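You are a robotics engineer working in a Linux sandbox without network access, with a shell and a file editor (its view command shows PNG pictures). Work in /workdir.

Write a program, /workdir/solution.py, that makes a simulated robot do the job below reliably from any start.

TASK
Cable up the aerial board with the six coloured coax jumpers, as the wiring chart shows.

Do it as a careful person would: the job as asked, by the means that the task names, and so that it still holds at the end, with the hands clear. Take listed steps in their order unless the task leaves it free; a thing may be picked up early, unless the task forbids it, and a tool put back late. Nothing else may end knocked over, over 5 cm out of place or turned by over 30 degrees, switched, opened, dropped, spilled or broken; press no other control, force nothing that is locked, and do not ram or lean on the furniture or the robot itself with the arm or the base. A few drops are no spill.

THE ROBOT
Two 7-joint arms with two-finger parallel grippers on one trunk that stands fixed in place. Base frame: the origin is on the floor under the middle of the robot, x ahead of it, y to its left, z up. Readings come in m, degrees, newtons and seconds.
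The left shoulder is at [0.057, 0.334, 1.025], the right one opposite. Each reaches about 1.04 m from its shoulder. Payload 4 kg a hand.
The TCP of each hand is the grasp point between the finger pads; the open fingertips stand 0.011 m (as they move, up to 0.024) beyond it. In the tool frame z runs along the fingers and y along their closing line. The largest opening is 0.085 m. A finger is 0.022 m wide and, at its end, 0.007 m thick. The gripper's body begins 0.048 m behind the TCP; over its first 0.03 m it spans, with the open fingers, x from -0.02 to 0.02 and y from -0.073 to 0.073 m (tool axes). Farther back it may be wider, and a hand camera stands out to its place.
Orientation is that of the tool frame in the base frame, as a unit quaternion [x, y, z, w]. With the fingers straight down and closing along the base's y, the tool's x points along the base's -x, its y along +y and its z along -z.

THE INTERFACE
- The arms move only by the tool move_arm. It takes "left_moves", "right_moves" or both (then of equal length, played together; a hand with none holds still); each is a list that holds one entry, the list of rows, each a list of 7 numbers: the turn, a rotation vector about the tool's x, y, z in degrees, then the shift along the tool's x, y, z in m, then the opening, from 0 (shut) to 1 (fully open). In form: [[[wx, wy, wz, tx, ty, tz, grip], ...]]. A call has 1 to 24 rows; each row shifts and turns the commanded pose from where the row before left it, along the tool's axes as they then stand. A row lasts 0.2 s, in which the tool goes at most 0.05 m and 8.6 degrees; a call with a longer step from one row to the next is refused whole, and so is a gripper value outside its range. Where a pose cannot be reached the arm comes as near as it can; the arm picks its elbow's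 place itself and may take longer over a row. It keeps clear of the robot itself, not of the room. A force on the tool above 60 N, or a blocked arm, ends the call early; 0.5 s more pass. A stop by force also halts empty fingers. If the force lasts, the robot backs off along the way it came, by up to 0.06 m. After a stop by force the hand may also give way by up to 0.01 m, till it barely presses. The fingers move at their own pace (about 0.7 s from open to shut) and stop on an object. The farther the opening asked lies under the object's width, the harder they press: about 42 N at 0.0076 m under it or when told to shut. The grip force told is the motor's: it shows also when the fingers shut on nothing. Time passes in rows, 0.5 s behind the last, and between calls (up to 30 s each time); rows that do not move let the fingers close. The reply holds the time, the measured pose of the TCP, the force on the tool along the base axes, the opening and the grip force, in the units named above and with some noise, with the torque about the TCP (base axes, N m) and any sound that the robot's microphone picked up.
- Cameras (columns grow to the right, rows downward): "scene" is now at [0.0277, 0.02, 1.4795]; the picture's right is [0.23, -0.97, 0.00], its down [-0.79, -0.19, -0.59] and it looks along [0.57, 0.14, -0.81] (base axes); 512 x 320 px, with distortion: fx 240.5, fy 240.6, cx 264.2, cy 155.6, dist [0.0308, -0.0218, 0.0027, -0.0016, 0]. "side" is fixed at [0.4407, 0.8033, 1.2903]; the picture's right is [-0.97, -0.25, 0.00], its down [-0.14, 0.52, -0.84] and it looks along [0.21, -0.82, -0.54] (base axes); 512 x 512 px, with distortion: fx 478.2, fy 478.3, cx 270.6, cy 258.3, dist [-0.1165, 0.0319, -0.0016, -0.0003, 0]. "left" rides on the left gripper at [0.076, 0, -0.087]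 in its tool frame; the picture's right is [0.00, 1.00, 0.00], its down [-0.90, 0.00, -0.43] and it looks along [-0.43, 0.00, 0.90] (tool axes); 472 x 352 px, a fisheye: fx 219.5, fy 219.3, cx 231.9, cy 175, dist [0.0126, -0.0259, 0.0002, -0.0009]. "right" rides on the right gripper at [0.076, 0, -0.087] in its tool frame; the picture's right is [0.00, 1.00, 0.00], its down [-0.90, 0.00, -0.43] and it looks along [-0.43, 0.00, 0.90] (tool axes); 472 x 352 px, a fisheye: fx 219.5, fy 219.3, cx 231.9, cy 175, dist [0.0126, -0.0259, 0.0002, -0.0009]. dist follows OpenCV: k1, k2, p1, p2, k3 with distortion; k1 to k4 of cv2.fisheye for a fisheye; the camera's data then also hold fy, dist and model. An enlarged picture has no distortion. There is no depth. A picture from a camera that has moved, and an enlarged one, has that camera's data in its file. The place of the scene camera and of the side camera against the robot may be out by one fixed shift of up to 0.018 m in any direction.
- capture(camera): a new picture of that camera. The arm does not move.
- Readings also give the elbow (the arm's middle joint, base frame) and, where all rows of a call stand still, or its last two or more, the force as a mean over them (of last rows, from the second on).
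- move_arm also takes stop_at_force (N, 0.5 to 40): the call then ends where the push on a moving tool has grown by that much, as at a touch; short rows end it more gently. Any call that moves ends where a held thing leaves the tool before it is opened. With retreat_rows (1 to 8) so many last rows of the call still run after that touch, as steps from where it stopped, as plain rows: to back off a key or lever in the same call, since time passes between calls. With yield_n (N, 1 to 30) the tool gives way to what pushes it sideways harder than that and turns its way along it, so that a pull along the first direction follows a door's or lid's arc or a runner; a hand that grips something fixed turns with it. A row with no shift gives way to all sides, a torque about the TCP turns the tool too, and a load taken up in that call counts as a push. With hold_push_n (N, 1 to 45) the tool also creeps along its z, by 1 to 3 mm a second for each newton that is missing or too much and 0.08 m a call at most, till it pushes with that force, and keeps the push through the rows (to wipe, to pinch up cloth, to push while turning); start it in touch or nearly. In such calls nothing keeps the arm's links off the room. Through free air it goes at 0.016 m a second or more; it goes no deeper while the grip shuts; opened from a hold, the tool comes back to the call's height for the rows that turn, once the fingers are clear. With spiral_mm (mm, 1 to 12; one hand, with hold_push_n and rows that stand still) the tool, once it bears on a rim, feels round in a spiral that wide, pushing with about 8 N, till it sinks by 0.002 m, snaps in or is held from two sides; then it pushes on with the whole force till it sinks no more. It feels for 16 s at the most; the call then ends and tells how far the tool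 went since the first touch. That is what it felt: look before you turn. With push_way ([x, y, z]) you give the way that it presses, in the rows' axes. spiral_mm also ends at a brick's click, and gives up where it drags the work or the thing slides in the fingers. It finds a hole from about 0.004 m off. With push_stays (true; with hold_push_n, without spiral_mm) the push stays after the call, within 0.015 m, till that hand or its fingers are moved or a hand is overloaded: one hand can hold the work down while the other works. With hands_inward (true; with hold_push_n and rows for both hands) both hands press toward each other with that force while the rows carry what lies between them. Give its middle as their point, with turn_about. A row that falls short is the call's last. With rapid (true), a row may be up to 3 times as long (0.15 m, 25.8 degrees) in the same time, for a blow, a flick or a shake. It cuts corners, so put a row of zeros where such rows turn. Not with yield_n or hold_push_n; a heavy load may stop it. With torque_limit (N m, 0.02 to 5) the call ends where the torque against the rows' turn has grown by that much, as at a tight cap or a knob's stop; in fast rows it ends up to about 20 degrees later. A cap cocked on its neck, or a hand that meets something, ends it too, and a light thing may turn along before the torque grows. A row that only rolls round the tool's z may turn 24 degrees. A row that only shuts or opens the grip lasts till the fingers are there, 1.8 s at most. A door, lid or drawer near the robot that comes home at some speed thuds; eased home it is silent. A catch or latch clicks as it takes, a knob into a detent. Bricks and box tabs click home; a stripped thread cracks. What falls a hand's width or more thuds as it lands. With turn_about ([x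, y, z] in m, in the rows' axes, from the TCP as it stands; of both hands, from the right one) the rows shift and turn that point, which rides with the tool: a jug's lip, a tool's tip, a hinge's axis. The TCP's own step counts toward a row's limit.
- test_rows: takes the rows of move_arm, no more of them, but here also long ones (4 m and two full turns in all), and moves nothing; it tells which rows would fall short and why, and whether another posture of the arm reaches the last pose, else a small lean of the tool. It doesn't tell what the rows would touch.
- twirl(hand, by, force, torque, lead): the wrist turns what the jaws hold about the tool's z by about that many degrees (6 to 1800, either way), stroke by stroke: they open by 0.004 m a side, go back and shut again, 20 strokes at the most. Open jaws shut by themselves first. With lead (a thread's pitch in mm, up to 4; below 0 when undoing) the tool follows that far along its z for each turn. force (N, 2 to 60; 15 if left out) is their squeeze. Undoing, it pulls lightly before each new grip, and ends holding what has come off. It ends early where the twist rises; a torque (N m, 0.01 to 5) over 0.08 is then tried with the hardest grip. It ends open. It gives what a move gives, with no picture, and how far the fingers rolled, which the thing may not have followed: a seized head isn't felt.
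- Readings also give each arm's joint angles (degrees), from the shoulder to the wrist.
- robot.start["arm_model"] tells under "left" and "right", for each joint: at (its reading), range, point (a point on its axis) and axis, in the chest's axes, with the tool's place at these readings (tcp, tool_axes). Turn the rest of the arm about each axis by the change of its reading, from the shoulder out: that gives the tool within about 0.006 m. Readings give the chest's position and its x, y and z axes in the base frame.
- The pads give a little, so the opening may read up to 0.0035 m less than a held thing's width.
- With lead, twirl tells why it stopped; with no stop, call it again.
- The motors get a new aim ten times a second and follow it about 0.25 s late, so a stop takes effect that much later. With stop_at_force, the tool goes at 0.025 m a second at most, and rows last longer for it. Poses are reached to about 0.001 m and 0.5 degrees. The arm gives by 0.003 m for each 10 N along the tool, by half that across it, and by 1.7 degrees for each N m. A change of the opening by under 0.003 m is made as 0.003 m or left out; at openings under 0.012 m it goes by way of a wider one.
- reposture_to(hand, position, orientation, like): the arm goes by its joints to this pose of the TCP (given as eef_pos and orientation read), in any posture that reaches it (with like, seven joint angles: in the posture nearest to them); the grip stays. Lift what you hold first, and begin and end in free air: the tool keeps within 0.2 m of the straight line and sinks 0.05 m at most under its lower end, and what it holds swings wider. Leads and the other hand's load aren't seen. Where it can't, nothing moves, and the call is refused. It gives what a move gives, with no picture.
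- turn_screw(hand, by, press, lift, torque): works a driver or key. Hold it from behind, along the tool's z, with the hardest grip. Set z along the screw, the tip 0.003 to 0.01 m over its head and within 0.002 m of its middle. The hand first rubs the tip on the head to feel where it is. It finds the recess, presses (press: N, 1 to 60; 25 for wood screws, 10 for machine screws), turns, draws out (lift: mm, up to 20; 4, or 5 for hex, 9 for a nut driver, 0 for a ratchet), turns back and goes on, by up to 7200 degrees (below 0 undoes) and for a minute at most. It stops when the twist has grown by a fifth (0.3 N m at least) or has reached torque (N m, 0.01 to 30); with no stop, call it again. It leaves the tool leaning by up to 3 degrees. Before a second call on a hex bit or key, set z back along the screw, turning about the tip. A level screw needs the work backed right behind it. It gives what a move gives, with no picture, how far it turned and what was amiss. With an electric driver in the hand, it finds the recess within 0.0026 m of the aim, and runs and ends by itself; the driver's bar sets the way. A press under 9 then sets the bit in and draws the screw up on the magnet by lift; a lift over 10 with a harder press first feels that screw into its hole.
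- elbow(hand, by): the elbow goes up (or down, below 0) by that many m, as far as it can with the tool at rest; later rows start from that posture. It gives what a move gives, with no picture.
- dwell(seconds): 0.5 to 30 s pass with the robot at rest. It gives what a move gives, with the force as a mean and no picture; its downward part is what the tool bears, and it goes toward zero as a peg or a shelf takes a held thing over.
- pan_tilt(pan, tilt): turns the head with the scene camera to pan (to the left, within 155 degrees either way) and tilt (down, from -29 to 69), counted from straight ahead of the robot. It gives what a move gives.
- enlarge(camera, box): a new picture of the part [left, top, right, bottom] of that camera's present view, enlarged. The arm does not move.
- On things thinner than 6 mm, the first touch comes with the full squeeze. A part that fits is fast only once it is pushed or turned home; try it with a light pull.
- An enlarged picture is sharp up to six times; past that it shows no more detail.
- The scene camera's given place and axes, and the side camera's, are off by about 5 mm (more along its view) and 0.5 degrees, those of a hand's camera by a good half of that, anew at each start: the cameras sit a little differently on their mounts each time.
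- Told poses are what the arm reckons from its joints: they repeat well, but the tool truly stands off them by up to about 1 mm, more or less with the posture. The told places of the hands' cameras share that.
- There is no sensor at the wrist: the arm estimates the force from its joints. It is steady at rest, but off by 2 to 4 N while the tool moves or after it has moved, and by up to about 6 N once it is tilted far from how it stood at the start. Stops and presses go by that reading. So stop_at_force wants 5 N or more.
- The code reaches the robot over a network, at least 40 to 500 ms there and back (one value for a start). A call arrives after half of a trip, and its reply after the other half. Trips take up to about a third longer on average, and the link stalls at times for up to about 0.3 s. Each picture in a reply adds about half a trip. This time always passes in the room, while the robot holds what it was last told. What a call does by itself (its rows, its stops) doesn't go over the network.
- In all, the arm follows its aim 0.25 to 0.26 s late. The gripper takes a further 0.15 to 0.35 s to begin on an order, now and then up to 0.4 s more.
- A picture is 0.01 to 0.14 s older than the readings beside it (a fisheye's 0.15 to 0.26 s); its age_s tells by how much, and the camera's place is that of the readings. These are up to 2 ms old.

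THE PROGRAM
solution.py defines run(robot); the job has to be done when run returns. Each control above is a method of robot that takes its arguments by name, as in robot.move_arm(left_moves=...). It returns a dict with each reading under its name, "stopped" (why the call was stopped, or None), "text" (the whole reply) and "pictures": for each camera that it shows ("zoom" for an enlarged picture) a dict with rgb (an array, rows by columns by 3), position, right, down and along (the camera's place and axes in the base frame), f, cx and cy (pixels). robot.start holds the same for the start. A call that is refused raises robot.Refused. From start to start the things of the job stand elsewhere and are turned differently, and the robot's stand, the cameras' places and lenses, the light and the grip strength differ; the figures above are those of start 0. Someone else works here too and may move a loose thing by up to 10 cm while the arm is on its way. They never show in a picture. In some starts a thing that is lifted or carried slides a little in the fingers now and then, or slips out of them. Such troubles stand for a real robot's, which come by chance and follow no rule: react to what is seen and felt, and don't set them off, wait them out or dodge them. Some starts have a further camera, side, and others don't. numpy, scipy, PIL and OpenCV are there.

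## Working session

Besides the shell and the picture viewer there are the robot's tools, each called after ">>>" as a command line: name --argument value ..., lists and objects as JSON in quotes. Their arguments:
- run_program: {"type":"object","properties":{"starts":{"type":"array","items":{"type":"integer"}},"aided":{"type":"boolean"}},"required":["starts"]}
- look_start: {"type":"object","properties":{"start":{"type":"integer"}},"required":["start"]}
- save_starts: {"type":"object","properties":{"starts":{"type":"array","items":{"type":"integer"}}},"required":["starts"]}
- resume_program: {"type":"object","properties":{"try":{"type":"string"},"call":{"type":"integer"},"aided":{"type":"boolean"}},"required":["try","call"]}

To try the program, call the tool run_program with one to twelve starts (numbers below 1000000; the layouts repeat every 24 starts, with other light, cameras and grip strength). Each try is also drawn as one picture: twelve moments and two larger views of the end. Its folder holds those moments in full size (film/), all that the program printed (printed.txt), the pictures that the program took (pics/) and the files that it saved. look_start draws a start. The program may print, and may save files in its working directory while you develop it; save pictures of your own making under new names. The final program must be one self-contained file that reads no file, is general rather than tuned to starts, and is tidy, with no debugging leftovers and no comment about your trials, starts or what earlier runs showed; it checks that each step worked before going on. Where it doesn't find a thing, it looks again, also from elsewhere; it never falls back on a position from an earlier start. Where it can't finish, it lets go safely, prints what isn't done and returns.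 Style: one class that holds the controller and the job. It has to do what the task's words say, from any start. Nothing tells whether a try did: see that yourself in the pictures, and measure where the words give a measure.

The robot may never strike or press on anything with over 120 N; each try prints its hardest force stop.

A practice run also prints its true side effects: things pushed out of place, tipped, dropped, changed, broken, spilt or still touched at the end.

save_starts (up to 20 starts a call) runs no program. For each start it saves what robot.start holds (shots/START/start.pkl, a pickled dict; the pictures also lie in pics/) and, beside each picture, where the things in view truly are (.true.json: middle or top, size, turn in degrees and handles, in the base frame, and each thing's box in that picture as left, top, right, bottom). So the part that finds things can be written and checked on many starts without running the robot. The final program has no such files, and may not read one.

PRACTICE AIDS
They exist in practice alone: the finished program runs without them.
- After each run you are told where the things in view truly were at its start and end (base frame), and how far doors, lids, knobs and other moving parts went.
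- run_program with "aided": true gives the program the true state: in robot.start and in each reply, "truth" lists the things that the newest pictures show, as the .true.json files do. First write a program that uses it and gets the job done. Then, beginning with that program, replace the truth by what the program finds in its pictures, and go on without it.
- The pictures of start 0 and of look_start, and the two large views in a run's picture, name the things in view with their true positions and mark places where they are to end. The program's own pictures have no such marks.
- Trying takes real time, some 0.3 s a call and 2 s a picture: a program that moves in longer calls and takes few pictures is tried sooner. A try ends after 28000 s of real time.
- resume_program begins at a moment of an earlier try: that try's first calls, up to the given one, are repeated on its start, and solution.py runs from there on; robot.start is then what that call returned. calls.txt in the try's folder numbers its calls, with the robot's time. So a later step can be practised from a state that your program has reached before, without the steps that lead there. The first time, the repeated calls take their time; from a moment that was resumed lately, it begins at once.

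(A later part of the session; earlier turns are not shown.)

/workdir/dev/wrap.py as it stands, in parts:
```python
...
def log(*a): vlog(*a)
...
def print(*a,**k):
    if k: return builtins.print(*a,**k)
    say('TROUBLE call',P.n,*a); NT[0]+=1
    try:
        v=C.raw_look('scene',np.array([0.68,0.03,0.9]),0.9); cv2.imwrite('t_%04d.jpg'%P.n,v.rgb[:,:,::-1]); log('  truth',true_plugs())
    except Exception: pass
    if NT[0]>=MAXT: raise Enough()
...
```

```bash
cd /workdir && sed -n 1,330p src/e_job.py
```

```text
class Cabler:
    """The robot's controller and the job. A step that fails raises RuntimeError."""

    def __init__(self, robot):
        self.robot = robot
        self.now = robot.start
        self.lens = {name: dict(robot.start["pictures"][name], size=robot.start["pictures"][name]["rgb"].shape[1::-1])
                     for name in ("scene", "left", "right")}
        self.mount = {}
        for hand in SIDE:
            (position, axes), camera = self.pose(hand), self.as_view(self.lens[hand])
            self.mount[hand] = (axes.T @ (camera.position - position), camera.axes @ axes)
        self.mount_error = {name: np.zeros(6) for name in self.lens}
        self.opening = {hand: FULL_GAP for hand in SIDE}
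        self.held = {hand: None for hand in SIDE}
        self.board = None
        self.fixtures = []
        self.seated = set()
        self.colour = None

    # ------------------------------------------------------------ moving

    def pose(self, hand):
        return np.array(self.now[hand + "_eef_pos"]), Rotation.from_quat(self.now[hand + "_orientation"]).as_matrix()

    def act(self, control, **arguments):
        """Calls a control that gives readings."""
        self.now = getattr(self.robot, control)(**arguments)
        if self.now["stopped"] and "stop_at_force" not in arguments:
            raise RuntimeError(f"{control} was stopped: {self.now['stopped']}")

    def shift(self, goals, speed=0.16, rest=0, **options):
        """Shifts the aim of each hand by what lies between its pose and its goal, on an eased straight line."""
        legs = {}
        for hand, (position, axes) in goals.items():
            here, frame = self.pose(hand)
            legs[hand] = (frame.T @ (position - here), Rotation.from_matrix(frame.T @ axes).as_rotvec())
        count = int(1 + max(max(np.linalg.norm(way) / (0.2 * speed), np.degrees(np.linalg.norm(spin)) / 5.5)
                            for way, spin in legs.values()))
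        t = np.linspace(0, 1, count + 1)
        done = 3 * t ** 2 - 2 * t ** 3
        rows = {}
        for hand, (way, spin) in legs.items():
            part = np.diff(done)[:, None]
            steps = np.hstack([np.degrees(spin) * part, Rotation.from_rotvec(-spin * done[:-1, None]).apply(way) * part])
            rows[hand + "_moves"] = [[*row, self.opening[hand] / FULL_GAP] for row in steps.tolist() + [[0] * 6] * rest]
        for first in range(0, count + rest, 24):
            self.act("move_arm", **{name: [r[first:first + 24]] for name, r in rows.items()}, **options)
            if self.now["stopped"]:
                break

    def miss(self, goals):
        """How far the hands stand from their goals; a turn counts with a lever of 5 cm."""
        return max(np.linalg.norm(self.pose(hand)[0] - position)
                   + 0.05 * Rotation.from_matrix(self.pose(hand)[1].T @ axes).magnitude()
                   for hand, (position, axes) in goals.items())

    def move(self, goals, within=0.004, speed=0.16, rest=0):
        """Moves hands through free air to {hand: (position, axes)}."""
        for _ in range(3):
            self.shift(goals, speed, rest)
            if self.miss(goals) < within:
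                return
        if self.miss(goals) > max(2 * within, 0.006):
            raise RuntimeError("a hand fell short of its goal")

    def reposture(self, hand, pose, joints):
        """Goes by the joints to a pose; False if the arm finds no way."""
        try:
            self.act("reposture_to", hand=hand, position=pose[0].tolist(), like=joints.tolist(),
                     orientation=Rotation.from_matrix(pose[1]).as_quat().tolist())
        except self.robot.Refused:
            return False
        return True

    def travel(self, hand, pose):
        """Takes a hand to a pose high above the table, in a comfortable posture; with a jumper, in stages."""
        choices = [joints for _, joints in postures(hand, *pose)]
        if choices and self.held[hand]:
            present = np.array(self.now[hand + "_joint angles"])
            for joints in np.linspace(present, choices[0], 2 + int(np.abs(choices[0] - present).max() / 75))[1:-1]:
                self.reposture(hand, tool_pose(hand, joints), joints)
        if not any(self.reposture(hand, pose, joints) for joints in choices):
            raise RuntimeError(f"the {hand} arm finds no way to its goal")

    def grip(self, hand, opening):
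        """Opens or shuts the fingers and gives the gap that they reach."""
        self.opening[hand] = opening
        self.act("move_arm", **{hand + "_moves": [[[0] * 6 + [opening / FULL_GAP]] * 3]})
        return self.now[hand + "_finger_gap"]

    def park(self, hand, roll=None):
        """Takes a hand up and out to its side, clear of the board and of the scene camera's view."""
        position, axes = self.pose(hand)
        if position[2] < ALOFT_Z - 0.02:
            self.move({hand: aloft(hand, position, axes, ALOFT_Z)}, 0.01)
        place = np.array([0.47, 0.42 * SIDE[hand], 1.12])
        if np.linalg.norm(position - place) > 0.02:
            choices = [turn(UP, -SIDE[hand] * heading) @ leaning(-90 * SIDE[hand], 0) for heading in (0, 90, 180)]
            roll = self.now[hand + "_joint angles"][6] if roll is None else roll
            axes = min(choices, key=lambda a: abs(postures(hand, place, a)[0][1][6] - roll))
            self.travel(hand, (place, axes))

    # ------------------------------------------------------------ looking

    @staticmethod
    def as_view(picture):
        return Record(rgb=picture["rgb"], position=np.array(picture["position"]), f=picture["f"],
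                      axes=np.array([picture[k] for k in ("right", "down", "along")]),
                      centre=np.array([picture["cx"], picture["cy"]]))

    def raw_look(self, camera, point, width):
        """An enlarged picture of so many metres round a point, with the camera's place as it is told."""
        lens = self.lens[camera]
        if camera == "scene":
            eye, frame = self.as_view(lens).position, self.as_view(lens).axes
        else:
            position, axes = self.pose(camera)
            eye, frame = position + axes @ self.mount[camera][0], self.mount[camera][1] @ axes.T
        ray = frame @ (point - eye)
        off = np.arctan2(np.hypot(*ray[:2]), ray[2])
        pixel = lens["f"] * unit(ray[:2]) * (np.tan(off) if camera == "scene" else off) + [lens["cx"], lens["cy"]]
        size = np.array(lens["size"])
        half = lens["f"] * width / 2 / (ray[2] if camera == "scene" else np.linalg.norm(ray))
        half = np.minimum(half * (size / size[0] if camera == "scene" else 1), size / 2)
        pixel = np.clip(pixel, half, size - half)
        reply = self.robot.enlarge(camera=camera, box=[int(round(v)) for v in (*(pixel - half), *(pixel + half))])
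        return self.as_view(reply["pictures"]["zoom"])

    def look(self, camera, point, width):
        return remounted(self.raw_look(camera, point, width), self.mount_error[camera])

    def table_tiles(self):
        """The middles of six scene pictures that cover the table within the arms' reach."""
        y = 0.03 if self.board is None else self.board[1] + 0.02
        return [np.array([x, y + dy, TABLE_Z]) for x in (0.57, 0.82) for dy in (0.31, 0.0, -0.31)]

    # ------------------------------------------------------------ the board

    def survey(self):
        """Finds the board and the tray, and sets the three cameras right by the board's sockets."""
        self.act("pan_tilt", pan=0, tilt=47)
        self.lens["scene"].update(self.robot.capture(camera="scene")["pictures"]["scene"])
        shots = [("scene", self.raw_look("scene", tile, 0.42)) for tile in self.table_tiles()]
        guess = np.array([0.65, 0.03, TABLE_Z + SOCKET_HEIGHT, 0])
        board, fit = match_board([view for _, view in shots], guess, (0.17, 0.22), np.arange(-30, 30.5))
        if fit < 3.5:
            raise RuntimeError("the aerial board was not found")
        middle = socket_places(board).mean(0)
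        for hand, side in SIDE.items():
            for axes in (leaning(0, 30), leaning(-60 * side, 30) @ HALF_TURN,
                         leaning(-90 * side, 12), leaning(-75 * side, 38)):
                eye = middle - 0.27 * axes @ self.mount[hand][1][2]
                position = eye - axes @ self.mount[hand][0]
                if postures(hand, position, axes):
                    self.travel(hand, (position, axes))
                    self.act("dwell", seconds=0.5)
                    shots.append((hand, self.raw_look(hand, middle, 0.33)))
            self.park(hand)
        guesses = [board if camera == "scene" else match_board([view], board, (0.04, 0.04), [-2, -1, 0, 1, 2])[0]
                   for camera, view in shots]
        self.board = board
        for reach in (0.005, 0.002):
            self.adjust(shots, guesses, reach)
            guesses = [self.board] * len(shots)
        self.fixtures = self.board_boxes() + self.tray_boxes(
            [remounted(view, self.mount_error["scene"]) for camera, view in shots if camera == "scene"])

    def adjust(self, shots, guesses, reach):
        """Fits the board's pose and the cameras' mount errors to the socket mouths in all shots."""
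        seen = []
        for (camera, view), guess in zip(shots, guesses):
            mouths = spot_mouths(remounted(view, self.mount_error[camera]), socket_places(guess), reach)
            if mouths:
                seen.append((camera, view, [m[0] for m in mouths], np.array([m[1] for m in mouths])))
        cameras = list(self.mount_error)

        def misfits(x):
            places, errors = socket_places(x[:4]), dict(zip(cameras, x[4:].reshape(-1, 6)))
            return [(project(remounted(view, errors[camera]), places[index]) - pixels)
                    * pixel_size(view, places.mean(0)) / MM for camera, view, index, pixels in seen]

        def residuals(x):
            return np.concatenate([m.ravel() for m in misfits(x)] + [30 * x[4:]])

        start = np.concatenate([self.board, *self.mount_error.values()])
        x = least_squares(residuals, start, loss="soft_l1", f_scale=0.4, x_scale=[MM] * 3 + [0.3] + [MM] * 18).x
        for camera in cameras:
            good = [(np.hypot(*m.T) < 1.2).sum() for m, s in zip(misfits(x), seen) if s[0] == camera]
            if sum(good) < (8 if camera == "scene" else 16):
                raise RuntimeError(f"the {camera} camera saw too few sockets")
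        self.board, self.mount_error = x[:4], dict(zip(cameras, x[4:].reshape(-1, 6)))

    def socket(self, name):
        return socket_places(self.board)[list(SOCKETS).index(name)]

    def table_z(self):
        return self.board[2] - SOCKET_HEIGHT

    def board_boxes(self):
        """The base plate and the two rows of modules."""
        spans = [((-67, 137), (-188, 161), -30), ((-53, 14), (-172, 157), -8), ((60, 135), (-181, 154), -8)]
        return [box(self.board[:3] + turn(UP, self.board[3]) @ [np.mean(x), np.mean(y), top - 50] * MM, self.board[3],
                    np.array([np.ptp(x) / 2, np.ptp(y) / 2, 50]) * MM) for x, y, top in spans]

    def tray_boxes(self, views):
        """The blue tray: the ground on which both its foot and its rim lie within its outline."""
        step, rim, inside = 2 * MM, 0.047, []
        for height in (0, rim):
            grid = plane_grid(np.array([0.75, 0.1, self.table_z() + height]), level(0), level(90), (0.35, 0.6), step)
            blue = np.any([(sample(colour_maps(v.rgb, "blue")[0], project(v, grid)) > 0.3)
                           & in_picture(v, project(v, grid)) for v in views], 0).astype(np.uint8)
            blobs, _ = cv2.findContours(cv2.dilate(blue, np.ones((2, 2))), cv2.RETR_EXTERNAL, cv2.CHAIN_APPROX_SIMPLE)
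            if not blobs:
                return []
            inside.append(cv2.fillConvexPoly(0 * blue, cv2.convexHull(max(blobs, key=cv2.contourArea)), 1))
        ground = grid[(inside[0] & inside[1]) > 0]
        if len(ground) * step ** 2 < 0.012:
            return []
        middle, size, heading = cv2.minAreaRect(ground[:, :2].astype(np.float32))
        return [box([*middle, self.table_z()], heading, [size[0] / 2, size[1] / 2, rim])]

    def cable_boxes(self):
        """The room that the jumpers on the board take up."""
        ends = [(self.socket(back), self.socket(front)) for back, front, _ in WIRING.values() if back in self.seated]
        return [box((a + b) / 2, heading_of(a - b), [np.linalg.norm(a - b) / 2 + 0.01, 0.012, 0.12]) for a, b in ends]

    # ------------------------------------------------------------ picking a jumper up

    def lying_plugs(self, view, middle, half, count, least):
        """Plugs of the present colour that lie on the table round a point, the clearest first."""
        middle = np.append(middle[:2], self.table_z() + BODY_R * MM)
        guesses = plug_candidates(view, self.colour, middle, level(0), level(90), half,
                                  level(np.arange(0.0, 360, 10)), count)
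        plugs = [fit_plug([view], self.colour, guess, 2 * MM * level(np.array([0, 90])), 0.1 * UP, blurs=(0.8, 0.4))
                 for guess in guesses if guess.score > least - 0.05]
        return distinct([p for p in plugs if p.score > least])

    def search_table(self):
        """Both plugs of the present jumper, as the scene camera finds them."""
        plugs = []
        for tile in self.table_tiles():
            plugs += self.lying_plugs(self.look("scene", tile, 0.42), tile, (0.17, 0.2), 5, LEAST_FIT[self.colour])
        plugs = [p for p in distinct(plugs) if clearance(p.middle[None], self.fixtures) > 0]
        if not plugs:
            raise RuntimeError(f"the {self.colour} jumper was not found")
        return plugs[:2]

    def plan_grasp(self, plugs, others, hands, like=None):
        """The best way for one of the hands to take one of the lying plugs."""
        best = None
        for plug in plugs:
            positions, axes, awkward = lying_grasps(plug)
            points = positions[:, None] + gripper_points(NARROW_GAP) @ axes.transpose(0, 2, 1)
            loose = [box(p.middle, heading_of(p.axis), [0.022, 0.007, 0.007]) for p in others
                     if np.linalg.norm(p.middle - plug.middle) > 0.012]
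            way = points[:, None] - np.array([0, 0.025, 0.05])[:, None, None] * axes[:, None, None, :, 2]
            room = np.minimum(clearance(way, self.fixtures).min(1), points[:, 18:, 2].min(1) - self.table_z())
            soft = clearance(way, loose + self.cable_boxes()).min(1)
            awkward = awkward + (np.maximum(0.010 - room, 0) + np.maximum(0.006 - soft, 0)) / 0.002
            if like is not None:
                awkward = awkward + np.degrees(Rotation.from_matrix(like.T @ axes).magnitude()) / 10
            for hand in hands:
                reach = np.maximum(*(stretch(hand, positions - d * axes[:, :, 2], axes) for d in (0, 0.05)))
                costs = awkward + np.maximum(reach - 0.70, 0) / 0.015 + np.where((room > 0.002) & (reach < 0.729), 0, np.inf)
                for k in np.argsort(costs)[:80]:
                    cost = costs[k] + min([c for c, _ in postures(hand, positions[k], axes[k])], default=np.inf)
                    if cost < (best.cost if best else np.inf):
                        best = Record(cost=cost, hand=hand, plug=plug, pose=(positions[k], axes[k]))
        if best is None:
            raise RuntimeError(f"no hand can get at the {self.colour} jumper")
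        return best

    def pick_up(self):
        """Takes the present jumper off the table by one plug."""
        for hand in SIDE:
            self.park(hand)
        plugs = self.search_table()
        grasp = self.plan_grasp(plugs, plugs, SIDE)
        hand = grasp.hand
        self.grip(hand, NARROW_GAP)
        self.travel(hand, aloft(hand, *backed(grasp.pose, 0.05), ALOFT_Z))
        for _ in range(3):
            self.move({hand: backed(grasp.pose, 0.05)}, rest=2)
            expected = grasp.plug
            near = self.lying_plugs(self.look(hand, expected.middle, 0.13), expected.middle, 0.03, 3, 0.24)
            if not near:
                raise RuntimeError("the plug no longer lies where it was seen")
            plug = max(near, key=lambda p: p.score - 5 * np.linalg.norm(p.middle - expected.middle))
            grasp = self.plan_grasp([plug], distinct(near + plugs), [hand], grasp.pose[1])
            if self.miss({hand: backed(grasp.pose, 0.05)}) < 0.015:
                break
        self.move({hand: backed(grasp.pose, 0.015)}, 0.002)
        self.shift({hand: (grasp.pose[0] - 0.002 * UP, grasp.pose[1])}, stop_at_force=20)
        if self.miss({hand: grasp.pose}) > 0.005:
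            raise RuntimeError("the fingers met something on their way to the plug")
        self.take(hand, grasp.plug)
        self.move({hand: backed(self.pose(hand), 0.04)}, speed=0.08)
        self.move({hand: aloft(hand, *self.pose(hand), CARRY_Z)}, 0.01, speed=0.11)

    def take(self, hand, plug):
        """Shuts the fingers on a plug and notes how it lies in them."""
        position, axes = self.pose(hand)
        if abs(self.grip(hand, 0.0) - 2 * BODY_R * MM) > 0.003:
            self.grip(hand, NARROW_GAP)
            raise RuntimeError("the fingers did not shut on the plug")
        flat = np.array([1.0, 0.0, 1.0])
        self.held[hand] = Record(middle=flat * (axes.T @ (plug.middle - position)),
                                 axis=unit(flat * (axes.T @ plug.axis)), firm=False)

    # ------------------------------------------------------------ from hand to hand

    def heading(self, hand):
        """Where a hand's fingers lean when it plugs: from the side at the back row, from the front otherwise."""
        return self.board[3] - (80 * SIDE[hand] if hand == WIRING[self.colour][2] else 0)

    def held_plug(self, hand):
        position, axes = self.pose(hand)
        return Record(middle=position + axes @ self.held[hand].middle, axis=axes @ self.held[hand].axis)

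    def tip_down(self, hand, lean):
        """The axes of a hand that leans along its heading, rolled so that its plug points down rather than up."""
        return leaning(self.heading(hand), lean) @ (HALF_TURN if self.held[hand].axis[0] < 0 else np.eye(3))

    def hanging_pose(self, hand):
        """The pose in which a hand lets its jumper's other plug hang at the station."""
        held = self.held[hand]
        axes = self.tip_down(hand, 35 if held.axis[0] > 0 else 45)
```

```bash
cd /workdir && sed -n 330,620p src/e_job.py
```

```text
        axes = self.tip_down(hand, 35 if held.axis[0] > 0 else 45)
        drop = np.interp((axes @ held.axis)[2], [-1, -0.7, 0], [0.175, 0.2, 0.235])
        return pose_for(STATION + drop * UP - 0.07 * level(self.heading(hand)), axes, held.middle)

    def hanging_plug(self, hand, expected, half):
        """The plug that hangs round a point, or None. The holder's camera helps if it is on the underside."""
        cameras = [hand, OTHER[hand]] if self.held[OTHER[hand]].axis[0] > 0 else [hand]
        views = [without_fingers(self.look(camera, expected, 2 * half + 0.06), *self.pose(camera),
                                 self.now[camera + "_finger_gap"]) for camera in cameras]
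        plug = find_hanging(views, self.colour, expected, half)
        return plug if plug.score > 0.28 else None

    def plan_take(self, hand, plug):
        """The pose in which a hand takes a hanging plug, clear of the hand that holds the jumper."""
        positions, axes, awkward = hanging_grasps(plug, self.heading(hand))
        points = positions[:, None] + gripper_points(WIDE_GAP) @ axes.transpose(0, 2, 1)
        way = points[:, None] - np.array([0, 0.025, 0.05])[:, None, None] * axes[:, None, None, :, 2]
        room = clearance(way, gripper_boxes(*self.pose(OTHER[hand]))).min(1)
        reach = stretch(hand, positions, axes)
        change = np.degrees(Rotation.from_matrix(self.pose(hand)[1].T @ axes).magnitude())
        costs = (awkward + change / 8 + (np.maximum(0.03 - room, 0) + np.maximum(reach - 0.70, 0)) / 0.003
                 + np.where((room > 0.012) & (reach < 0.725), 0, np.inf))
        if np.isinf(costs.min()):
            raise RuntimeError("the plug hangs too close to the other hand")
        return positions[costs.argmin()], axes[costs.argmin()]

    def take_hanging(self, hand):
        """Takes the plug that hangs from the other hand, in the grip for plugging."""
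        holder = OTHER[hand]
        pose = self.hanging_pose(holder)
        if self.miss({holder: pose}) > 0.05:
            self.park(hand)
            self.travel(holder, pose)
        upright, ahead = leaning(self.heading(hand), 45), level(self.heading(hand))
        self.grip(hand, WIDE_GAP)
        self.travel(hand, pose_for(STATION - 0.13 * ahead + 0.05 * UP, upright))
        for aside, up in ((0, 0.05), (0.05, 0.08), (-0.05, 0.02), (0, -0.02)):
            self.move({hand: pose_for(STATION - 0.12 * ahead + aside * upright[:, 1] + up * UP, upright)}, rest=2)
            plug = self.hanging_plug(hand, STATION, 0.085)
            if plug:
                break
        else:
            raise RuntimeError("the hanging plug was not found")
        for _ in range(4):
            self.move({hand: backed(self.plan_take(hand, plug), 0.05)}, 0.006, speed=0.12, rest=2)
            before, plug = plug, self.hanging_plug(hand, plug.middle, 0.035)
            if plug is None:
                raise RuntimeError("the hanging plug was lost from sight")
            if np.linalg.norm(plug.middle - before.middle) < 0.006 and angle(plug.axis, before.axis) < 10:
                break
        axes = self.pose(hand)[1]
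        for _ in range(3):
            self.move({hand: pose_for(plug.middle, axes)}, 0.002, speed=0.05, rest=2)
            before, plug = plug, follow_plug(self.look(hand, plug.middle, 0.09), self.colour, plug)
            if np.linalg.norm(plug.middle - before.middle) < 0.003:
                break
        self.take(hand, plug)
        self.check_grip(hand)

    def check_grip(self, hand):
        """Measures how the plug lies in a hand, and whether that grip will do for plugging."""
        position, axes = self.pose(hand)
        plug = self.held_plug(hand)
        plug = fit_held(self.look(hand, plug.middle, 0.07), self.colour, plug, axes)
        middle, axis = axes.T @ (plug.middle - position), axes.T @ plug.axis
        corner = np.array([0.011, 0, PAD_END]) - middle
        firm = (plug.score > 0.17 and angle(axis, GRIP_AXIS) < 13
                and 0.002 < corner @ axis < 0.011 and np.linalg.norm(np.cross(corner, axis)) < 0.007)
        self.held[hand] = Record(middle=middle, axis=axis, firm=bool(firm))

    def hand_over(self, giver):
        """Lowers the giver's plug ahead of the other hand's, upright, and leaves it hanging from that hand."""
        keeper = OTHER[giver]
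        top, ahead = self.hanging_pose(keeper), level(self.heading(keeper))
        kept = top[0] + top[1] @ self.held[keeper].middle
        axes = self.tip_down(giver, np.clip(angle(self.held[giver].axis, UP), 35, 60))
        way = [(0.07, kept + 0.12 * unit(ahead - level(self.heading(giver))) - 0.09 * UP),
               (0.0, kept + 0.1 * ahead - 0.11 * UP), (0.0, STATION)]
        below = self.held_plug(giver).middle[2] < self.held_plug(keeper).middle[2] - 0.1
        for lower, place in way[2 * below:]:
            self.move({keeper: (top[0] - lower * UP, top[1]), giver: pose_for(place, axes, self.held[giver].middle)},
                      0.01, speed=0.1)
        self.held[giver] = None
        self.grip(giver, WIDE_GAP)
        self.move({giver: (self.pose(giver)[0] - 0.12 * level(self.heading(giver)) + 0.02 * UP, axes)}, 0.01)

    # ------------------------------------------------------------ plugging

    def over(self, hand, mouth, height):
        """The pose that holds a hand's plug upright, so high above where it is seated."""
        axes = aligned(leaning(self.heading(hand), 45), self.held[hand].axis, -UP)
        return pose_for(mouth + (SEATED + height) * UP, axes, self.held[hand].middle)

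    def waiting_place(self):
        """Where the front plug waits while the back one is worked on: a little short of its own socket."""
        back, front = (self.socket(name) for name in WIRING[self.colour][:2])
        return back + 0.12 * unit(front - back - 0.04 * level(self.board[3]))

    def carry_to_board(self):
        """Brings both plugs level with each other, and then down over their sockets."""
        back, _, back_hand = WIRING[self.colour]
        places = {back_hand: self.socket(back), OTHER[back_hand]: self.waiting_place()}
        if abs(np.subtract(*(self.held_plug(hand).middle[2] for hand in SIDE))) > 0.07:
            middle = np.mean(list(places.values()), 0)
            self.move({hand: self.over(hand, STATION + place - middle, 0.04) for hand, place in places.items()},
                      0.01, speed=0.1)
        for heights in ((0.18, 0.2), (0.06, 0.1)):
            self.move({hand: self.over(hand, place, height) for (hand, place), height in zip(places.items(), heights)},
                      0.006, speed=0.11, rest=2)

    def plug_in(self, hand, name):
        """Presses the held plug into a socket till it clicks, tries it with a light pull and lets go."""
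        mouth = self.socket(name)
        self.move({hand: self.over(hand, mouth, 0.06)}, speed=0.1, rest=2)
        view = self.look(hand, mouth, 0.07)
        for _, pixel in spot_mouths(view, [mouth], 0.004):
            ray = np.append((pixel - view.centre) / view.f, 1) @ view.axes
            mouth = view.position + ray * (mouth[2] - view.position[2]) / ray[2]
        self.move({hand: self.over(hand, mouth, 0.025)}, speed=0.08, rest=2)
        self.check_grip(hand)
        if not self.held[hand].firm:
            raise RuntimeError("the plug has shifted in the fingers")
        ahead = level(self.heading(hand))
        for forth, aside in ((0, 0), (-2.2, 0), (2.2, 0), (-4.4, 0), (4.4, 0), (0, 2), (0, -2)):
            aim = mouth + MM * (forth * ahead + aside * np.cross(UP, ahead))
            self.move({hand: self.over(hand, aim, 0.013)}, 0.0007, speed=0.05)
            if self.press_home(hand, mouth):
                break
        else:
            self.held[hand].firm = False
            raise RuntimeError(f"the plug did not click into {name}")
        self.seated.add(name)
        self.held[hand] = None
        self.grip(hand, NARROW_GAP)
        self.withdraw(hand)

    def withdraw(self, hand):
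        """Draws an empty hand back along its fingers, and then level till no cable can lean on it."""
        position, axes = backed(self.pose(hand), 0.06)
        self.move({hand: (position, axes)}, 0.01, speed=0.08)
        if axes[2, 2] > -0.9:
            self.move({hand: (position - 0.11 * level(heading_of(axes[:, 2])), axes)}, 0.02, speed=0.12)

    def press_home(self, hand, mouth):
        """Presses in stages, harder only while the plug sinks. True if it clicks and bears a light pull.

        The arm is a spring, so the push grows with how far its aim lies below the hand.
        """
        start, pushed = self.pose(hand)[0][2], 0.0
        for stage, highest in ((0.0125, 0.009), (0.005, 0.0077), (0.011, 0.006), (0.004, 0.005), (0.004, 0.0)):
            height = self.press(hand, mouth, stage)
            pushed += stage
            if self.heard("snap"):
                self.lift(hand, pushed - (start - self.pose(hand)[0][2]) + 0.001)
                if not self.heard("pop"):
                    return True
                pushed = start - self.pose(hand)[0][2]
                break
            if height > highest:
                break
        self.lift(hand, pushed)
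        return False

    def heard(self, sound):
        return sound in str(self.now.get("heard"))

    def lift(self, hand, by):
        position, axes = self.pose(hand)
        self.shift({hand: (position + by * UP, axes)}, speed=0.02)

    def press(self, hand, mouth, by):
        """Lowers a hand's aim, and gives how far its plug then stands above where it is seated."""
        self.lift(hand, -by)
        return self.held_plug(hand).middle[2] - mouth[2] - SEATED

    def unplug(self):
        """Draws the present jumper's back plug again, so that its front plug can be taken anew."""
        back, _, hand = WIRING[self.colour]
        other = OTHER[hand]
        if self.held[other]:
            self.move({other: pose_for(self.waiting_place() + 0.11 * UP, self.pose(other)[1], self.held[other].middle)})
        else:
            self.park(other)
        plug = Record(middle=self.socket(back) + SEATED * UP, axis=-UP)
        pose = pose_for(plug.middle, leaning(self.heading(hand), 45))
        self.grip(hand, NARROW_GAP)
        if self.miss({hand: backed(pose, 0.09)}) > 0.05:
            self.travel(hand, aloft(hand, *backed(pose, 0.09), ALOFT_Z))
        self.move({hand: backed(pose, 0.05)})
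        self.move({hand: pose}, 0.002, speed=0.04)
        self.take(hand, plug)
        self.seated.discard(back)
        self.lift(hand, 0.05)
        self.check_grip(hand)
        self.raise_hands()

    # ------------------------------------------------------------ the job

    def feel_grips(self):
        """Notes which hands have lost their plugs, and opens them."""
        for hand in SIDE:
            if self.held[hand] and abs(self.now[hand + "_finger_gap"] - 2 * BODY_R * MM) > 0.003:
                self.held[hand] = None
                self.grip(hand, NARROW_GAP)

    def raise_hands(self):
        """Takes the hands straight up from the work, as far as the jumper allows."""
        holders = [hand for hand in SIDE if self.held[hand]]
        for hand in SIDE:
            if hand not in holders:
                if np.linalg.norm(self.pose(hand)[0][:2] - STATION[:2]) < 0.12:
                    self.withdraw(hand)
                self.move({hand: aloft(hand, *self.pose(hand), ALOFT_Z)}, 0.01)
        if holders:
            tethered = WIRING[self.colour][0] in self.seated
            height = self.board[2] + 0.09 if tethered else ALOFT_Z if len(holders) == 2 else CARRY_Z
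            rise = height - min(self.pose(hand)[0][2] for hand in holders)
            if rise > 0.01:
                self.move({hand: aloft(hand, *self.pose(hand), self.pose(hand)[0][2] + rise) for hand in holders},
                          0.01, speed=0.1)

    def next_step(self):
        """Does what the present jumper needs next, as it lies, hangs or is held."""
        back, front, back_hand = WIRING[self.colour]
        self.feel_grips()
        holders = [hand for hand in SIDE if self.held[hand]]
        loose = [hand for hand in holders if not self.held[hand].firm]
        if back in self.seated:
            if holders and not loose:
                self.plug_in(OTHER[back_hand], front)
            else:
                self.unplug()
        elif not holders:
            self.pick_up()
        elif len(holders) == 1:
            self.take_hanging(OTHER[holders[0]])
        elif loose:
            self.hand_over(min(loose, key=lambda hand: self.held_plug(hand).middle[2]))
        else:
            self.carry_to_board()
            self.plug_in(back_hand, back)

    def connect(self):
        """Works on the present jumper till both its plugs are seated. A failed step is tried again."""
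        failed = False
        for _ in range(24):
            if WIRING[self.colour][1] in self.seated:
                return
            try:
                if failed:
                    failed = False
                    self.act("dwell", seconds=0.5)
                    self.feel_grips()
                    self.raise_hands()
                self.next_step()
            except (RuntimeError, self.robot.Refused) as trouble:
                print(f"{self.colour} jumper: {trouble}")
                failed = True
        self.let_go()

    def let_go(self):
        """Leaves a held jumper hanging from its seated plug, or else lays it on the table beside the board."""
        self.feel_grips()
        if all(self.held.values()):
            self.hand_over(min(SIDE, key=lambda hand: self.held_plug(hand).middle[2]))
        for hand, side in SIDE.items():
            if self.held[hand] and WIRING[self.colour][0] not in self.seated:
                self.park(OTHER[hand])
                spot = socket_places(self.board).mean(0) + 0.245 * level(self.board[3] + 90 * side)
                axes = leaning(-90 * side, 10)
                self.travel(hand, (np.append(spot[:2] + [0.08, 0], CARRY_Z), axes))
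                self.move({hand: (np.append(spot[:2], self.table_z() + 0.06), axes)}, 0.01, speed=0.1)
            self.held[hand] = None
            self.grip(hand, NARROW_GAP)
        self.raise_hands()

    def run(self):
        if self.board is None:
            for hand in SIDE:
                self.park(hand)
            self.survey()
        for self.colour in WIRING:
            self.connect()
        for hand in SIDE:
            self.park(hand)


def run(robot):
    Cabler(robot).run()
```

```bash
cd /workdir && grep -v "   move\|reposture\|lying\|  grasp" runs/027_start5/log.txt | cut -c1-190 | head -70; ls runs/027_start5 | grep -v "^v_" | tr '\n' ' '
```

```text
38 78 board [0.6214 0.0789 0.7909 0.6472] {'scene': array([ 2.6, 10.2, -2.6,  8.7, -0.1,  0.1]), 'left': array([-1.3, -2. , -3.7, -4.2,  2.1,  3.1]), 'right': array([-1.6,  2. , -5.7,  0.7, 
38 78 board [0.6212 0.0787 0.7908 0.8606] {'scene': array([ 4.7,  9.5, -2.7,  8. , -2.3, -2.7]), 'left': array([-2.5, -2. , -3.7, -4.1,  6. ,  2.2]), 'right': array([-1.8,  1.6, -5.7, -0.3, 
38 78 fixtures [(array([0.697 , 0.4993, 0.7401]), 1, array([0.1508, 0.0769, 0.047 ]))]
39 78 == step white {'left': None, 'right': None} 0
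39 78 pick_up
54 111 == step white {'left': False, 'right': None} 0
54 111 take_hanging right
62 136   hanging [ 0.6084 -0.0064  0.9722] [ 0.1626 -0.0345 -0.9861] 10 [0.55 0.49] err [ 0.4 -1.4  0.2] tilt 10 1.4s
65 140   hanging [ 0.6094 -0.0063  0.9721] [ 0.1644 -0.0166 -0.9862] 10 [0.47 0.56] err [ 1.4 -2.3  1.1] tilt 10 0.8s
67 144   follow [ 0.  -0.4 -0.2] 0.51 err [ 1.4 -2.8  0.9] tilt 10
69 146   held right [ 6.8  0.1 17.2] ang 49.7 True score 0.21 tilt 4 err [-1.4 -0.   1.2] tilt 10
69 146 == step white {'left': False, 'right': True} 0
69 146 hand_over left
74 156 == step white {'left': None, 'right': True} 0
74 156 take_hanging left
79 160   hanging [0.611  0.0122 1.0034] [-0.2309  0.4385 -0.8685] 30 [0.39 0.46] err [ 0.  -1.8  0.4] tilt 28 1.4s
82 165   hanging [0.6102 0.0117 1.0015] [-0.2258  0.4322 -0.873 ] 29 [0.45 0.45] err [-0.8 -2.3  0.5] tilt 28 0.8s
84 168   follow [ 5.8 -8.2 13.7] 0.26 err [18.9  1.5 27.1] tilt 28
86 171   follow [0. 0. 0.] 0.13 err [23.9  5.5 15.1] tilt 28
88 175 TROUBLE call 88 white jumper: the fingers did not shut on the plug
89 175   truth [(array([ 0.591, -0.002,  1.   ]), 28), (array([ 0.562, -0.001,  1.156]), 8)]
94 182 TROUBLE call 94 white jumper: a hand fell short of its goal
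95 182   truth [(array([0.604, 0.009, 0.996]), 28), (array([ 0.562, -0.001,  1.156]), 8)]
99 187 TROUBLE call 99 white jumper: a hand fell short of its goal
100 187   truth [(array([0.604, 0.01 , 0.996]), 28), (array([ 0.562, -0.001,  1.156]), 8)]
104 192 TROUBLE call 104 white jumper: a hand fell short of its goal
105 192   truth [(array([0.604, 0.01 , 0.996]), 28), (array([ 0.562, -0.001,  1.156]), 8)]
109 196 TROUBLE call 109 white jumper: a hand fell short of its goal
110 196   truth [(array([0.604, 0.01 , 0.996]), 28), (array([ 0.562, -0.001,  1.156]), 8)]
110 196 end: calls 110 clock 196.1 seated 0
calls.txt chart.pkl film film.png log.txt o_0049_white_lying.jpg o_0062_white_hang0.jpg o_0062_white_hang1.jpg o_0065_white_hang0.jpg o_0065_white_hang1.jpg o_0069_white_held.jpg o_0079_white_hang0.jpg o_0079_white_hang1.jpg o_0082_white_hang0.jpg o_0082_white_hang1.jpg pics printed.txt s_0039.pkl s_0054.pkl s_0069.pkl s_0074.pkl solution.py t_0089.jpg t_0095.jpg t_0100.jpg t_0105.jpg t_0110.jpg 
```

```bash
cd /workdir && awk '$1>=69 && $1<=96' runs/027_start5/log.txt | cut -c1-200; python dev/mont.py /tmp/m.jpg 4 400 runs/027_start5/o_0079_white_hang0.jpg runs/027_start5/o_0079_white_hang1.jpg runs/027_start5/o_0082_white_hang0.jpg runs/027_start5/o_0082_white_hang1.jpg runs/027_start5/t_0089.jpg; ls runs/027_start5/pics | tail -20; cat dev/mont.py
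```

```text
69 146   held right [ 6.8  0.1 17.2] ang 49.7 True score 0.21 tilt 4 err [-1.4 -0.   1.2] tilt 10
69 146 == step white {'left': False, 'right': True} 0
69 146 hand_over left
70 149    move left 7 [0.6316, 0.1104, 1.0788] [ -9.  34. -15.  74. -41.  67. -89.] [-3.0, 0.7, 1.1] 0.014
70 149    move right 7 [0.554, -0.0016, 1.1048] [ 22.  24. -36.  80.  47.  64. 112.] [1.5, -2.7, 1.2] 0.0135
71 150    move left 5 [0.6567, 0.0195, 1.0575] [  1.  39. -14.  68. -40.  60. -96.] [-1.4, 0.5, 2.1] 0.014
71 150    move right 5 [0.556, -0.0006, 1.1758] [ 23.  24. -37.  68.  44.  74. 120.] [1.8, -0.9, 1.0] 0.0135
72 152    move left 4 [0.6258, 0.0196, 0.9907] [ -1.  39. -17.  82. -44.  50. -85.] [-1.6, 0.9, 2.0] 0.014
72 152    move right 4 [0.5563, -0.0016, 1.1754] [ 23.  24. -37.  68.  44.  74. 120.] [2.4, -1.4, 1.2] 0.0135
73 154    move left 3 [0.6259, 0.0196, 0.9915] [ -1.  39. -17.  82. -44.  50. -86.] [-1.4, 0.6, 2.0] 0.0605
74 156    move left 4 [0.6035, 0.1377, 1.0112] [-15.  34. -18.  86. -43.  59. -78.] [-2.3, 0.2, 1.8] 0.0605
74 156 == step white {'left': None, 'right': True} 0
74 156 take_hanging left
75 157    move left 3 [0.6038, 0.137, 1.011] [-15.  35. -18.  86. -43.  59. -78.] [-2.2, 0.2, 1.8] 0.0605
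76 159    reposture left [0.603 0.138 1.047] [-10.  31. -12.  82. -43.  64. -83.] [-10.  31. -12.  82. -43.  65. -82.]
77 160    move left 3 [0.6053, 0.1284, 1.0472] [ -9.  31. -12.  82. -42.  64. -84.] [-2.8, 1.7, 0.7] 0.0605
79 160   hanging [0.611  0.0122 1.0034] [-0.2309  0.4385 -0.8685] 30 [0.39 0.46] err [ 0.  -1.8  0.4] tilt 28 1.4s
80 165    move left 8 [0.6269, 0.0415, 1.0647] [  11.   56.   -8.   23.  -26.  106. -106.] [0.4, 0.7, 1.5] 0.0605
82 165   hanging [0.6102 0.0117 1.0015] [-0.2258  0.4322 -0.873 ] 29 [0.45 0.45] err [-0.8 -2.3  0.5] tilt 28 0.8s
83 168    move left 8 [0.6154, 0.017, 1.0213] [  13.   53.   -8.   36.  -25.   95. -102.] [-0.9, 0.5, 1.0] 0.0605
84 168   follow [ 5.8 -8.2 13.7] 0.26 err [18.9  1.5 27.1] tilt 28
85 171    move left 4 [0.6198, 0.0096, 1.0337] [  14.   55.   -8.   31.  -25.   99. -105.] [-1.8, 0.2, 0.6] 0.0605
86 171   follow [0. 0. 0.] 0.13 err [23.9  5.5 15.1] tilt 28
87 173    move left 3 [0.6198, 0.0096, 1.034] [  13.   55.   -8.   31.  -25.   99. -105.] [-1.9, 0.3, 0.7] 0.0
88 175    move left 3 [0.6198, 0.0097, 1.0339] [  13.   55.   -8.   30.  -25.   99. -105.] [-1.9, 0.2, 0.7] 0.03
88 175 TROUBLE call 88 white jumper: the fingers did not shut on the plug
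89 175   truth [(array([ 0.591, -0.002,  1.   ]), 28), (array([ 0.562, -0.001,  1.156]), 8)]
91 178    move left 4 [0.6336, 0.0374, 1.085] [  13.   63.   -8.    2.  -27.  117. -112.] [-0.6, 1.1, 2.9] 0.03
92 179    move left 5 [0.6368, 0.0479, 1.0845] [  12.   64.   -8.    1.  -27.  118. -112.] [-1.2, 0.5, 2.2] 0.03
93 181    move left 5 [0.6401, 0.0577, 1.0833] [  11.   64.   -8.    1.  -27.  118. -111.] [-0.8, 0.3, 2.0] 0.03
94 182    move left 4 [0.6422, 0.0642, 1.0821] [  10.   64.   -8.    1.  -27.  119. -110.] [-0.8, 0.3, 1.2] 0.03
94 182 TROUBLE call 94 white jumper: a hand fell short of its goal
95 182   truth [(array([0.604, 0.009, 0.996]), 28), (array([ 0.562, -0.001,  1.156]), 8)]
099_zoom.json
099_zoom.png
101_zoom.json
101_zoom.png
102_zoom.json
102_zoom.png
104_zoom.json
104_zoom.png
107_zoom.json
107_zoom.png
110_zoom.json
110_zoom.png
117_zoom.json
117_zoom.png
122_zoom.json
122_zoom.png
128_zoom.json
128_zoom.png
133_zoom.json
133_zoom.png
import sys,cv2,numpy as np
out=sys.argv[1]; cols=int(sys.argv[2]); S=int(sys.argv[3]); fs=sys.argv[4:]
ims=[]
for f in fs:
    im=cv2.imread(f); k=S/max(im.shape[:2]); im=cv2.resize(im,None,fx=k,fy=k,interpolation=cv2.INTER_CUBIC if k>1 else cv2.INTER_AREA)
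    cv2.putText(im,f.split('/')[-1][:-4],(4,16),0,0.5,(0,0,255),1); ims.append(im)
H=max(i.shape[0] for i in ims); W=max(i.shape[1] for i in ims)
ims=[cv2.copyMakeBorder(i,0,H-i.shape[0],0,W-i.shape[1],0) for i in ims]
while len(ims)%cols: ims.append(np.zeros_like(ims[0]))
cv2.imwrite(out,np.vstack([np.hstack(ims[r:r+cols]) for r in range(0,len(ims),cols)]))
```

```bash
cd /workdir && python dev/mont.py /tmp/m.jpg 4 400 runs/027_start5/o_0079_white_hang0.jpg runs/027_start5/o_0079_white_hang1.jpg runs/027_start5/o_0082_white_hang0.jpg runs/027_start5/o_0082_white_hang1.jpg runs/027_start5/pics/104_zoom.png runs/027_start5/pics/107_zoom.png runs/027_start5/t_0089.jpg; sed -n 80,92p runs/027_start5/calls.txt | cut -c1-120; grep -v "   move\|reposture\|lying\|  grasp" runs/027_start6/log.txt | cut -c1-150 | sed -n 4,40p
```

```text
80 164.6 s move_arm
81 164.9 s enlarge
82 165.2 s enlarge
83 168.5 s move_arm
84 168.8 s enlarge
85 170.6 s move_arm
86 170.8 s enlarge
87 173.2 s move_arm
88 175.0 s move_arm
89 175.2 s enlarge
90 176.6 s dwell
91 178.2 s move_arm
92 179.3 s move_arm
39 67 == step white {'left': None, 'right': None} 0
39 67 pick_up
54 90 == step white {'left': None, 'right': False} 0
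54 90 take_hanging left
63 113   hanging [0.6405 0.0186 0.9772] [-0.1341  0.117  -0.984 ] 10 [0.51 0.55] err [-1.5  0.6  2.2] tilt 9 1.4s
66 116   hanging [0.6403 0.0193 0.9773] [-0.1314  0.1201 -0.984 ] 10 [0.51 0.5 ] err [-1.7  1.3  3.3] tilt 10 0.8s
68 119   follow [ 0.6 -0.1  0.6] 0.46 err [-1.1  1.2  3.9] tilt 10
70 122   held left [ 4.1 -0.8 20.7] ang 50.3 True score 0.36 tilt 12 err [-0.8  0.7  2.8] tilt 8
70 122 == step white {'left': True, 'right': False} 0
70 122 hand_over right
75 131 == step white {'left': True, 'right': None} 0
75 131 take_hanging right
80 136   hanging [0.6532 0.0597 0.9409] [ 0.3155 -0.3948 -0.8629] 30 [0.27 0.36] err [ 29.2  65.7 -21.1] tilt 12 1.5s
83 140   hanging [0.6731 0.0874 0.9196] [ 0.2963 -0.3103 -0.9033] 25 [0.18 0.67] err [ 49.1  93.4 -42.4] tilt 12 0.8s
86 143   hanging [0.6383 0.0472 0.9166] [ 0.1837 -0.4247 -0.8865] 28 [0.18 0.45] err [ 14.3  53.2 -45.4] tilt 12 0.8s
89 146   hanging [0.6436 0.0743 0.9225] [ 0.172  -0.3516 -0.9202] 23 [0.14 0.54] err [ 19.6  80.3 -39.5] tilt 12 0.8s
92 148   hanging [0.6634 0.1014 0.918 ] [-0.1883 -0.0743 -0.9793] 12 [0.34 0.31] err [ 39.4 107.4 -44. ] tilt 12 0.8s
94 152   follow [0. 0. 0.] 0.21 err [ 39.4 107.4 -44. ] tilt 12
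96 156 TROUBLE call 96 white jumper: the fingers did not shut on the plug
97 156   truth [(array([ 0.624, -0.006,  0.962]), 12), (array([0.615, 0.067, 1.155]), 12)]
101 162 == step white {'left': True, 'right': None} 0
101 162 take_hanging right
106 167   hanging [ 0.6232 -0.006   0.964 ] [-0.1931 -0.0858 -0.9774] 12 [0.51 0.42] err [-0.8 -0.   2. ] tilt 12 1.6s
109 170   hanging [ 0.6235 -0.0064  0.9641] [-0.2078 -0.0586 -0.9764] 12 [0.35 0.55] err [-0.5 -0.4  2.1] tilt 12 0.9s
111 174   follow [-0.3  0.9 -0.5] 0.51 err [-0.8  0.6  1.6] tilt 12
113 176   held right [ 8.4  1.4 17.2] ang 56.7 True score 0.45 tilt 21 err [-5.4  0.8  3.8] tilt 11
113 176 == step white {'left': True, 'right': True} 0
113 176 carry_to_board
116 183 plug_in left AMPLIFIER IN
120 186   held left [ 4.4 -0.9 20.4] ang 50.6 True score 0.32 tilt 0 err [-0.8  2.2  2.2] tilt 4
123 190   press 0.0125 left 9.7 [-3.0, 2.4, 15.9] mouth [ 0.8 -0.   0. ] off [-0.   0.1] at [0.6664 0.0797] left
128 195   press 0.0125 left 7.2 [-2.7, 0.4, 10.2] mouth [ 0.8 -0.   0. ] off [-0.7  2.7] at [0.6657 0.0822] left
129 196   press 0.005 left 5.1 [-4.0, 1.2, 16.9] mouth [ 0.8 -0.   0. ] off [-0.7  2.8] at [0.6657 0.0823] left
130 197   ! move_arm None |  | ['heard: snap']
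130 197   press 0.011 left 0.6 [-5.7, 3.0, 27.1] mouth [ 0.8 -0.   0. ] off [-0.3  1.3] at [0.6661 0.0809] left
135 204   seated AMPLIFIER IN left BA [0.6656 0.0795 0.7923] true (array([0.667, 0.08 , 0.803]), 1)
135 204 == step white {'left': None, 'right': True} 1
```

View /tmp/m.jpg

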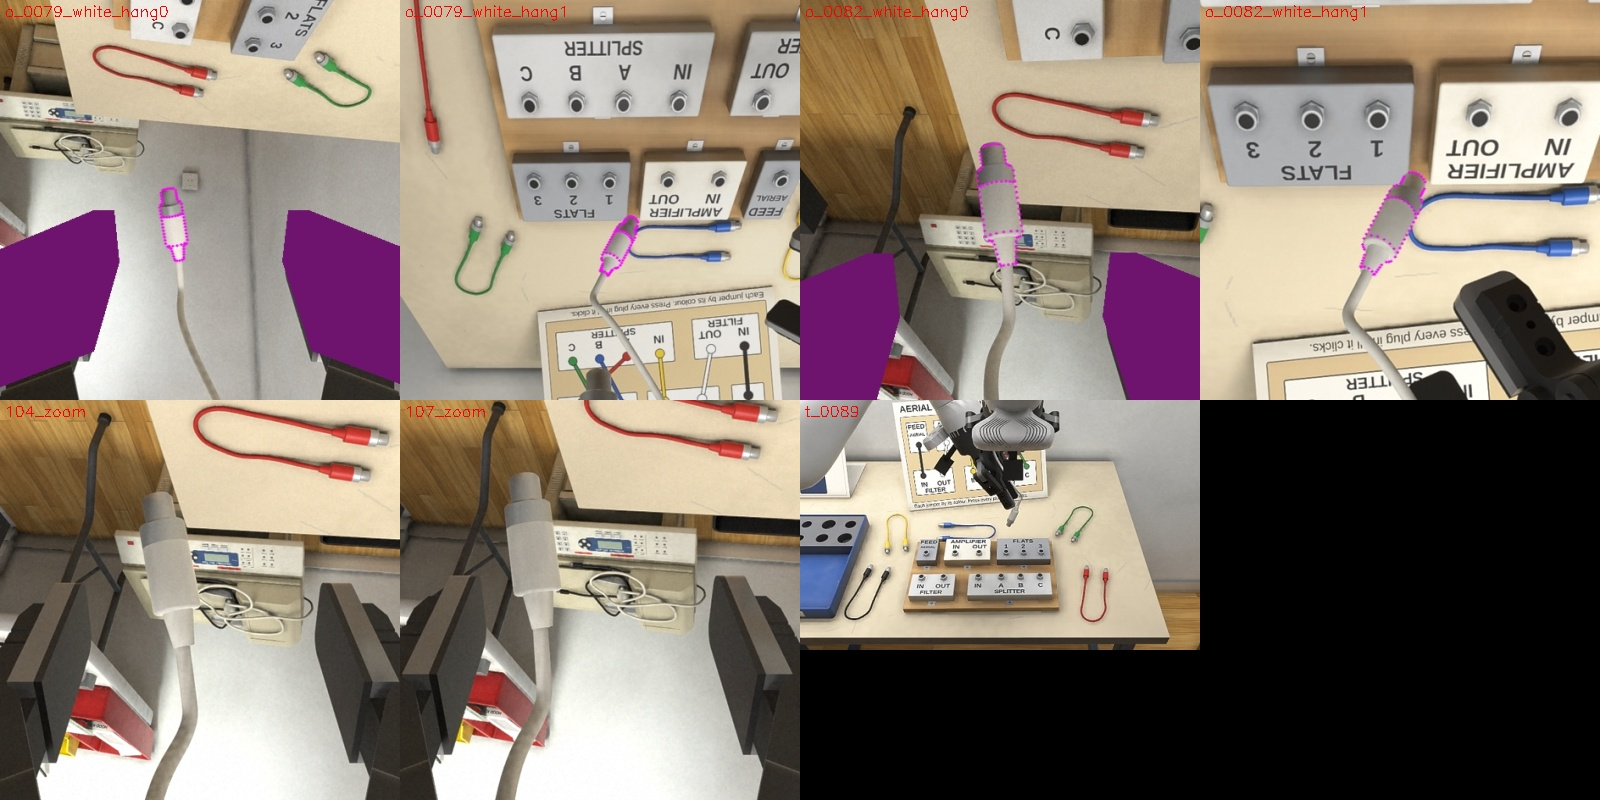

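```bash
cd /workdir && cat > dev/t_tilt.py <<'E'
import sys,re,numpy as np
W={"white":"left","yellow":"right","blue":"right","black":"left","green":"right","red":"right"}
for d in sys.argv[1:]:
    col=None;n=0;last=None
    for l in open(f'runs/{d}/log.txt'):
        m=re.search(r'== step (\w+)',l)
        if m and m[1]!=col: col=m[1];n=0
        m=re.search(r'take_hanging (\w+)',l)
        if m: hand=m[1]; n+=1; last=None
        m=re.search(r'hanging \[(.*?)\] \[(.*?)\] (\d+) \[(.*?)\]',l)
        if m: last=(np.array(m[1].split(),float),np.array(m[2].split(),float),m[4])
        m=re.search(r'held (\w+) \[(.*?)\] ang (\S+) (\w+)',l)
        if (m or 'TROUBLE' in l) and last is not None:
            h=np.radians(0 if hand!=W[col] else -80 if hand=='left' else 80)
            a=np.array([np.cos(h),np.sin(h),0]); s=np.array([-np.sin(h),np.cos(h),0])*(1 if hand=='left' else -1)
            print(d,col.ljust(6),n,hand.ljust(5),'back' if hand==W[col] else 'frnt','tip ahead %3.0f out %3.0f'%(np.degrees(np.arcsin(last[1]@a)),np.degrees(np.arcsin(last[1]@s))),np.round((last[0]-[0.63,0,0.98])*1000),last[2],m and (m[2],m[3],m[4]))
            last=None
E
python dev/t_tilt.py 024_start4 027_start6 027_start5; ls -l --time-style=full-iso runs/027_start6/s_0039.pkl runs/027_start6/log.txt runs/027_start5/s_0039.pkl runs/027_start5/log.txt | cut -c30-; ls runs/027_start6/pics/*.png | wc -l; wc -l runs/027_start6/calls.txt; nproc
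```

```text
027_start6 white  1 left  back tip ahead  -8 out  -6 [10. 19. -3.] 0.51 0.5  (' 4.1 -0.8 20.7', '50.3', 'True')
027_start6 white  2 right frnt tip ahead -11 out   4 [ 33. 101. -62.] 0.34 0.31 None
027_start6 white  3 right frnt tip ahead -12 out   3 [ -6.  -6. -16.] 0.35 0.55 (' 8.4  1.4 17.2', '56.7', 'True')
027_start6 yellow 1 right back tip ahead   3 out -10 [ 6. 20.  2.] 0.65 0.74 (' 5.7  1.3 21.1', '49.8', 'True')
027_start6 yellow 2 left  frnt tip ahead  -5 out  -1 [-27. -23.  14.] 0.64 0.59 (' 5.9 -1.1 19.3', '51.5', 'True')
027_start6 blue   1 right back tip ahead  -9 out  -5 [ 11. -17.  -3.] 0.57 0.75 (' 4.7  1.5 18.9', '52.1', 'True')
027_start6 blue   2 left  frnt tip ahead -11 out   4 [ -7.   4. -15.] 0.65 0.58 (' 4.8 -0.9 20.1', '51.5', 'True')
027_start6 black  1 right frnt tip ahead  -8 out  -7 [-28. -10.   4.] 0.61 0.47 (' 5.5  0.7 20.3', '49.7', 'True')
027_start6 black  2 left  back tip ahead  -8 out -19 [-3. 16. -3.] 0.48 0.62 (' 4.7 -1.2 20.5', '49.6', 'True')
027_start6 green  1 left  frnt tip ahead  -7 out  -6 [-21.  16.   0.] 0.68 0.59 (' 4.7 -1.3 19.6', '51.5', 'True')
027_start6 green  2 right back tip ahead -13 out  -7 [ 3. -8. -9.] 0.62 0.76 (' 4.8  1.7 20.8', '48.7', 'True')
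027_start6 red    1 left  frnt tip ahead   6 out  -8 [11.  3. -3.] 0.69 0.57 (' 4.9 -0.8 22. ', '49.0', 'True')
027_start6 red    2 right back tip ahead -15 out  -6 [-26. -27.  16.] 0.59 0.67 (' 5.5  1.4 18.9', '52.8', 'True')
027_start5 white  1 right frnt tip ahead   9 out   1 [-21.  -6.  -8.] 0.47 0.56 (' 6.8  0.1 17.2', '49.7', 'True')
027_start5 white  2 left  back tip ahead -28 out  -8 [-20.  12.  22.] 0.45 0.45 None
722 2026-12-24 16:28:03.126865741 +0000 runs/027_start5/log.txt
128 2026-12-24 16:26:00.327520651 +0000 runs/027_start5/s_0039.pkl
553 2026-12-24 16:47:01.594715043 +0000 runs/027_start6/log.txt
118 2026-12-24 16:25:56.758716754 +0000 runs/027_start6/s_0039.pkl
182
621 runs/027_start6/calls.txt
2
```

```bash
cd /workdir && python dev/mont.py /tmp/m.jpg 4 400 runs/027_start6/o_0080_white_hang0.jpg runs/027_start6/o_0080_white_hang1.jpg runs/027_start6/o_0083_white_hang0.jpg runs/027_start6/o_0083_white_hang1.jpg runs/027_start6/o_0106_white_hang0.jpg runs/027_start6/o_0106_white_hang1.jpg $(ls runs/027_start6/p_*.jpg | sed -n '6p;12p')
```

```text
(no output)
```

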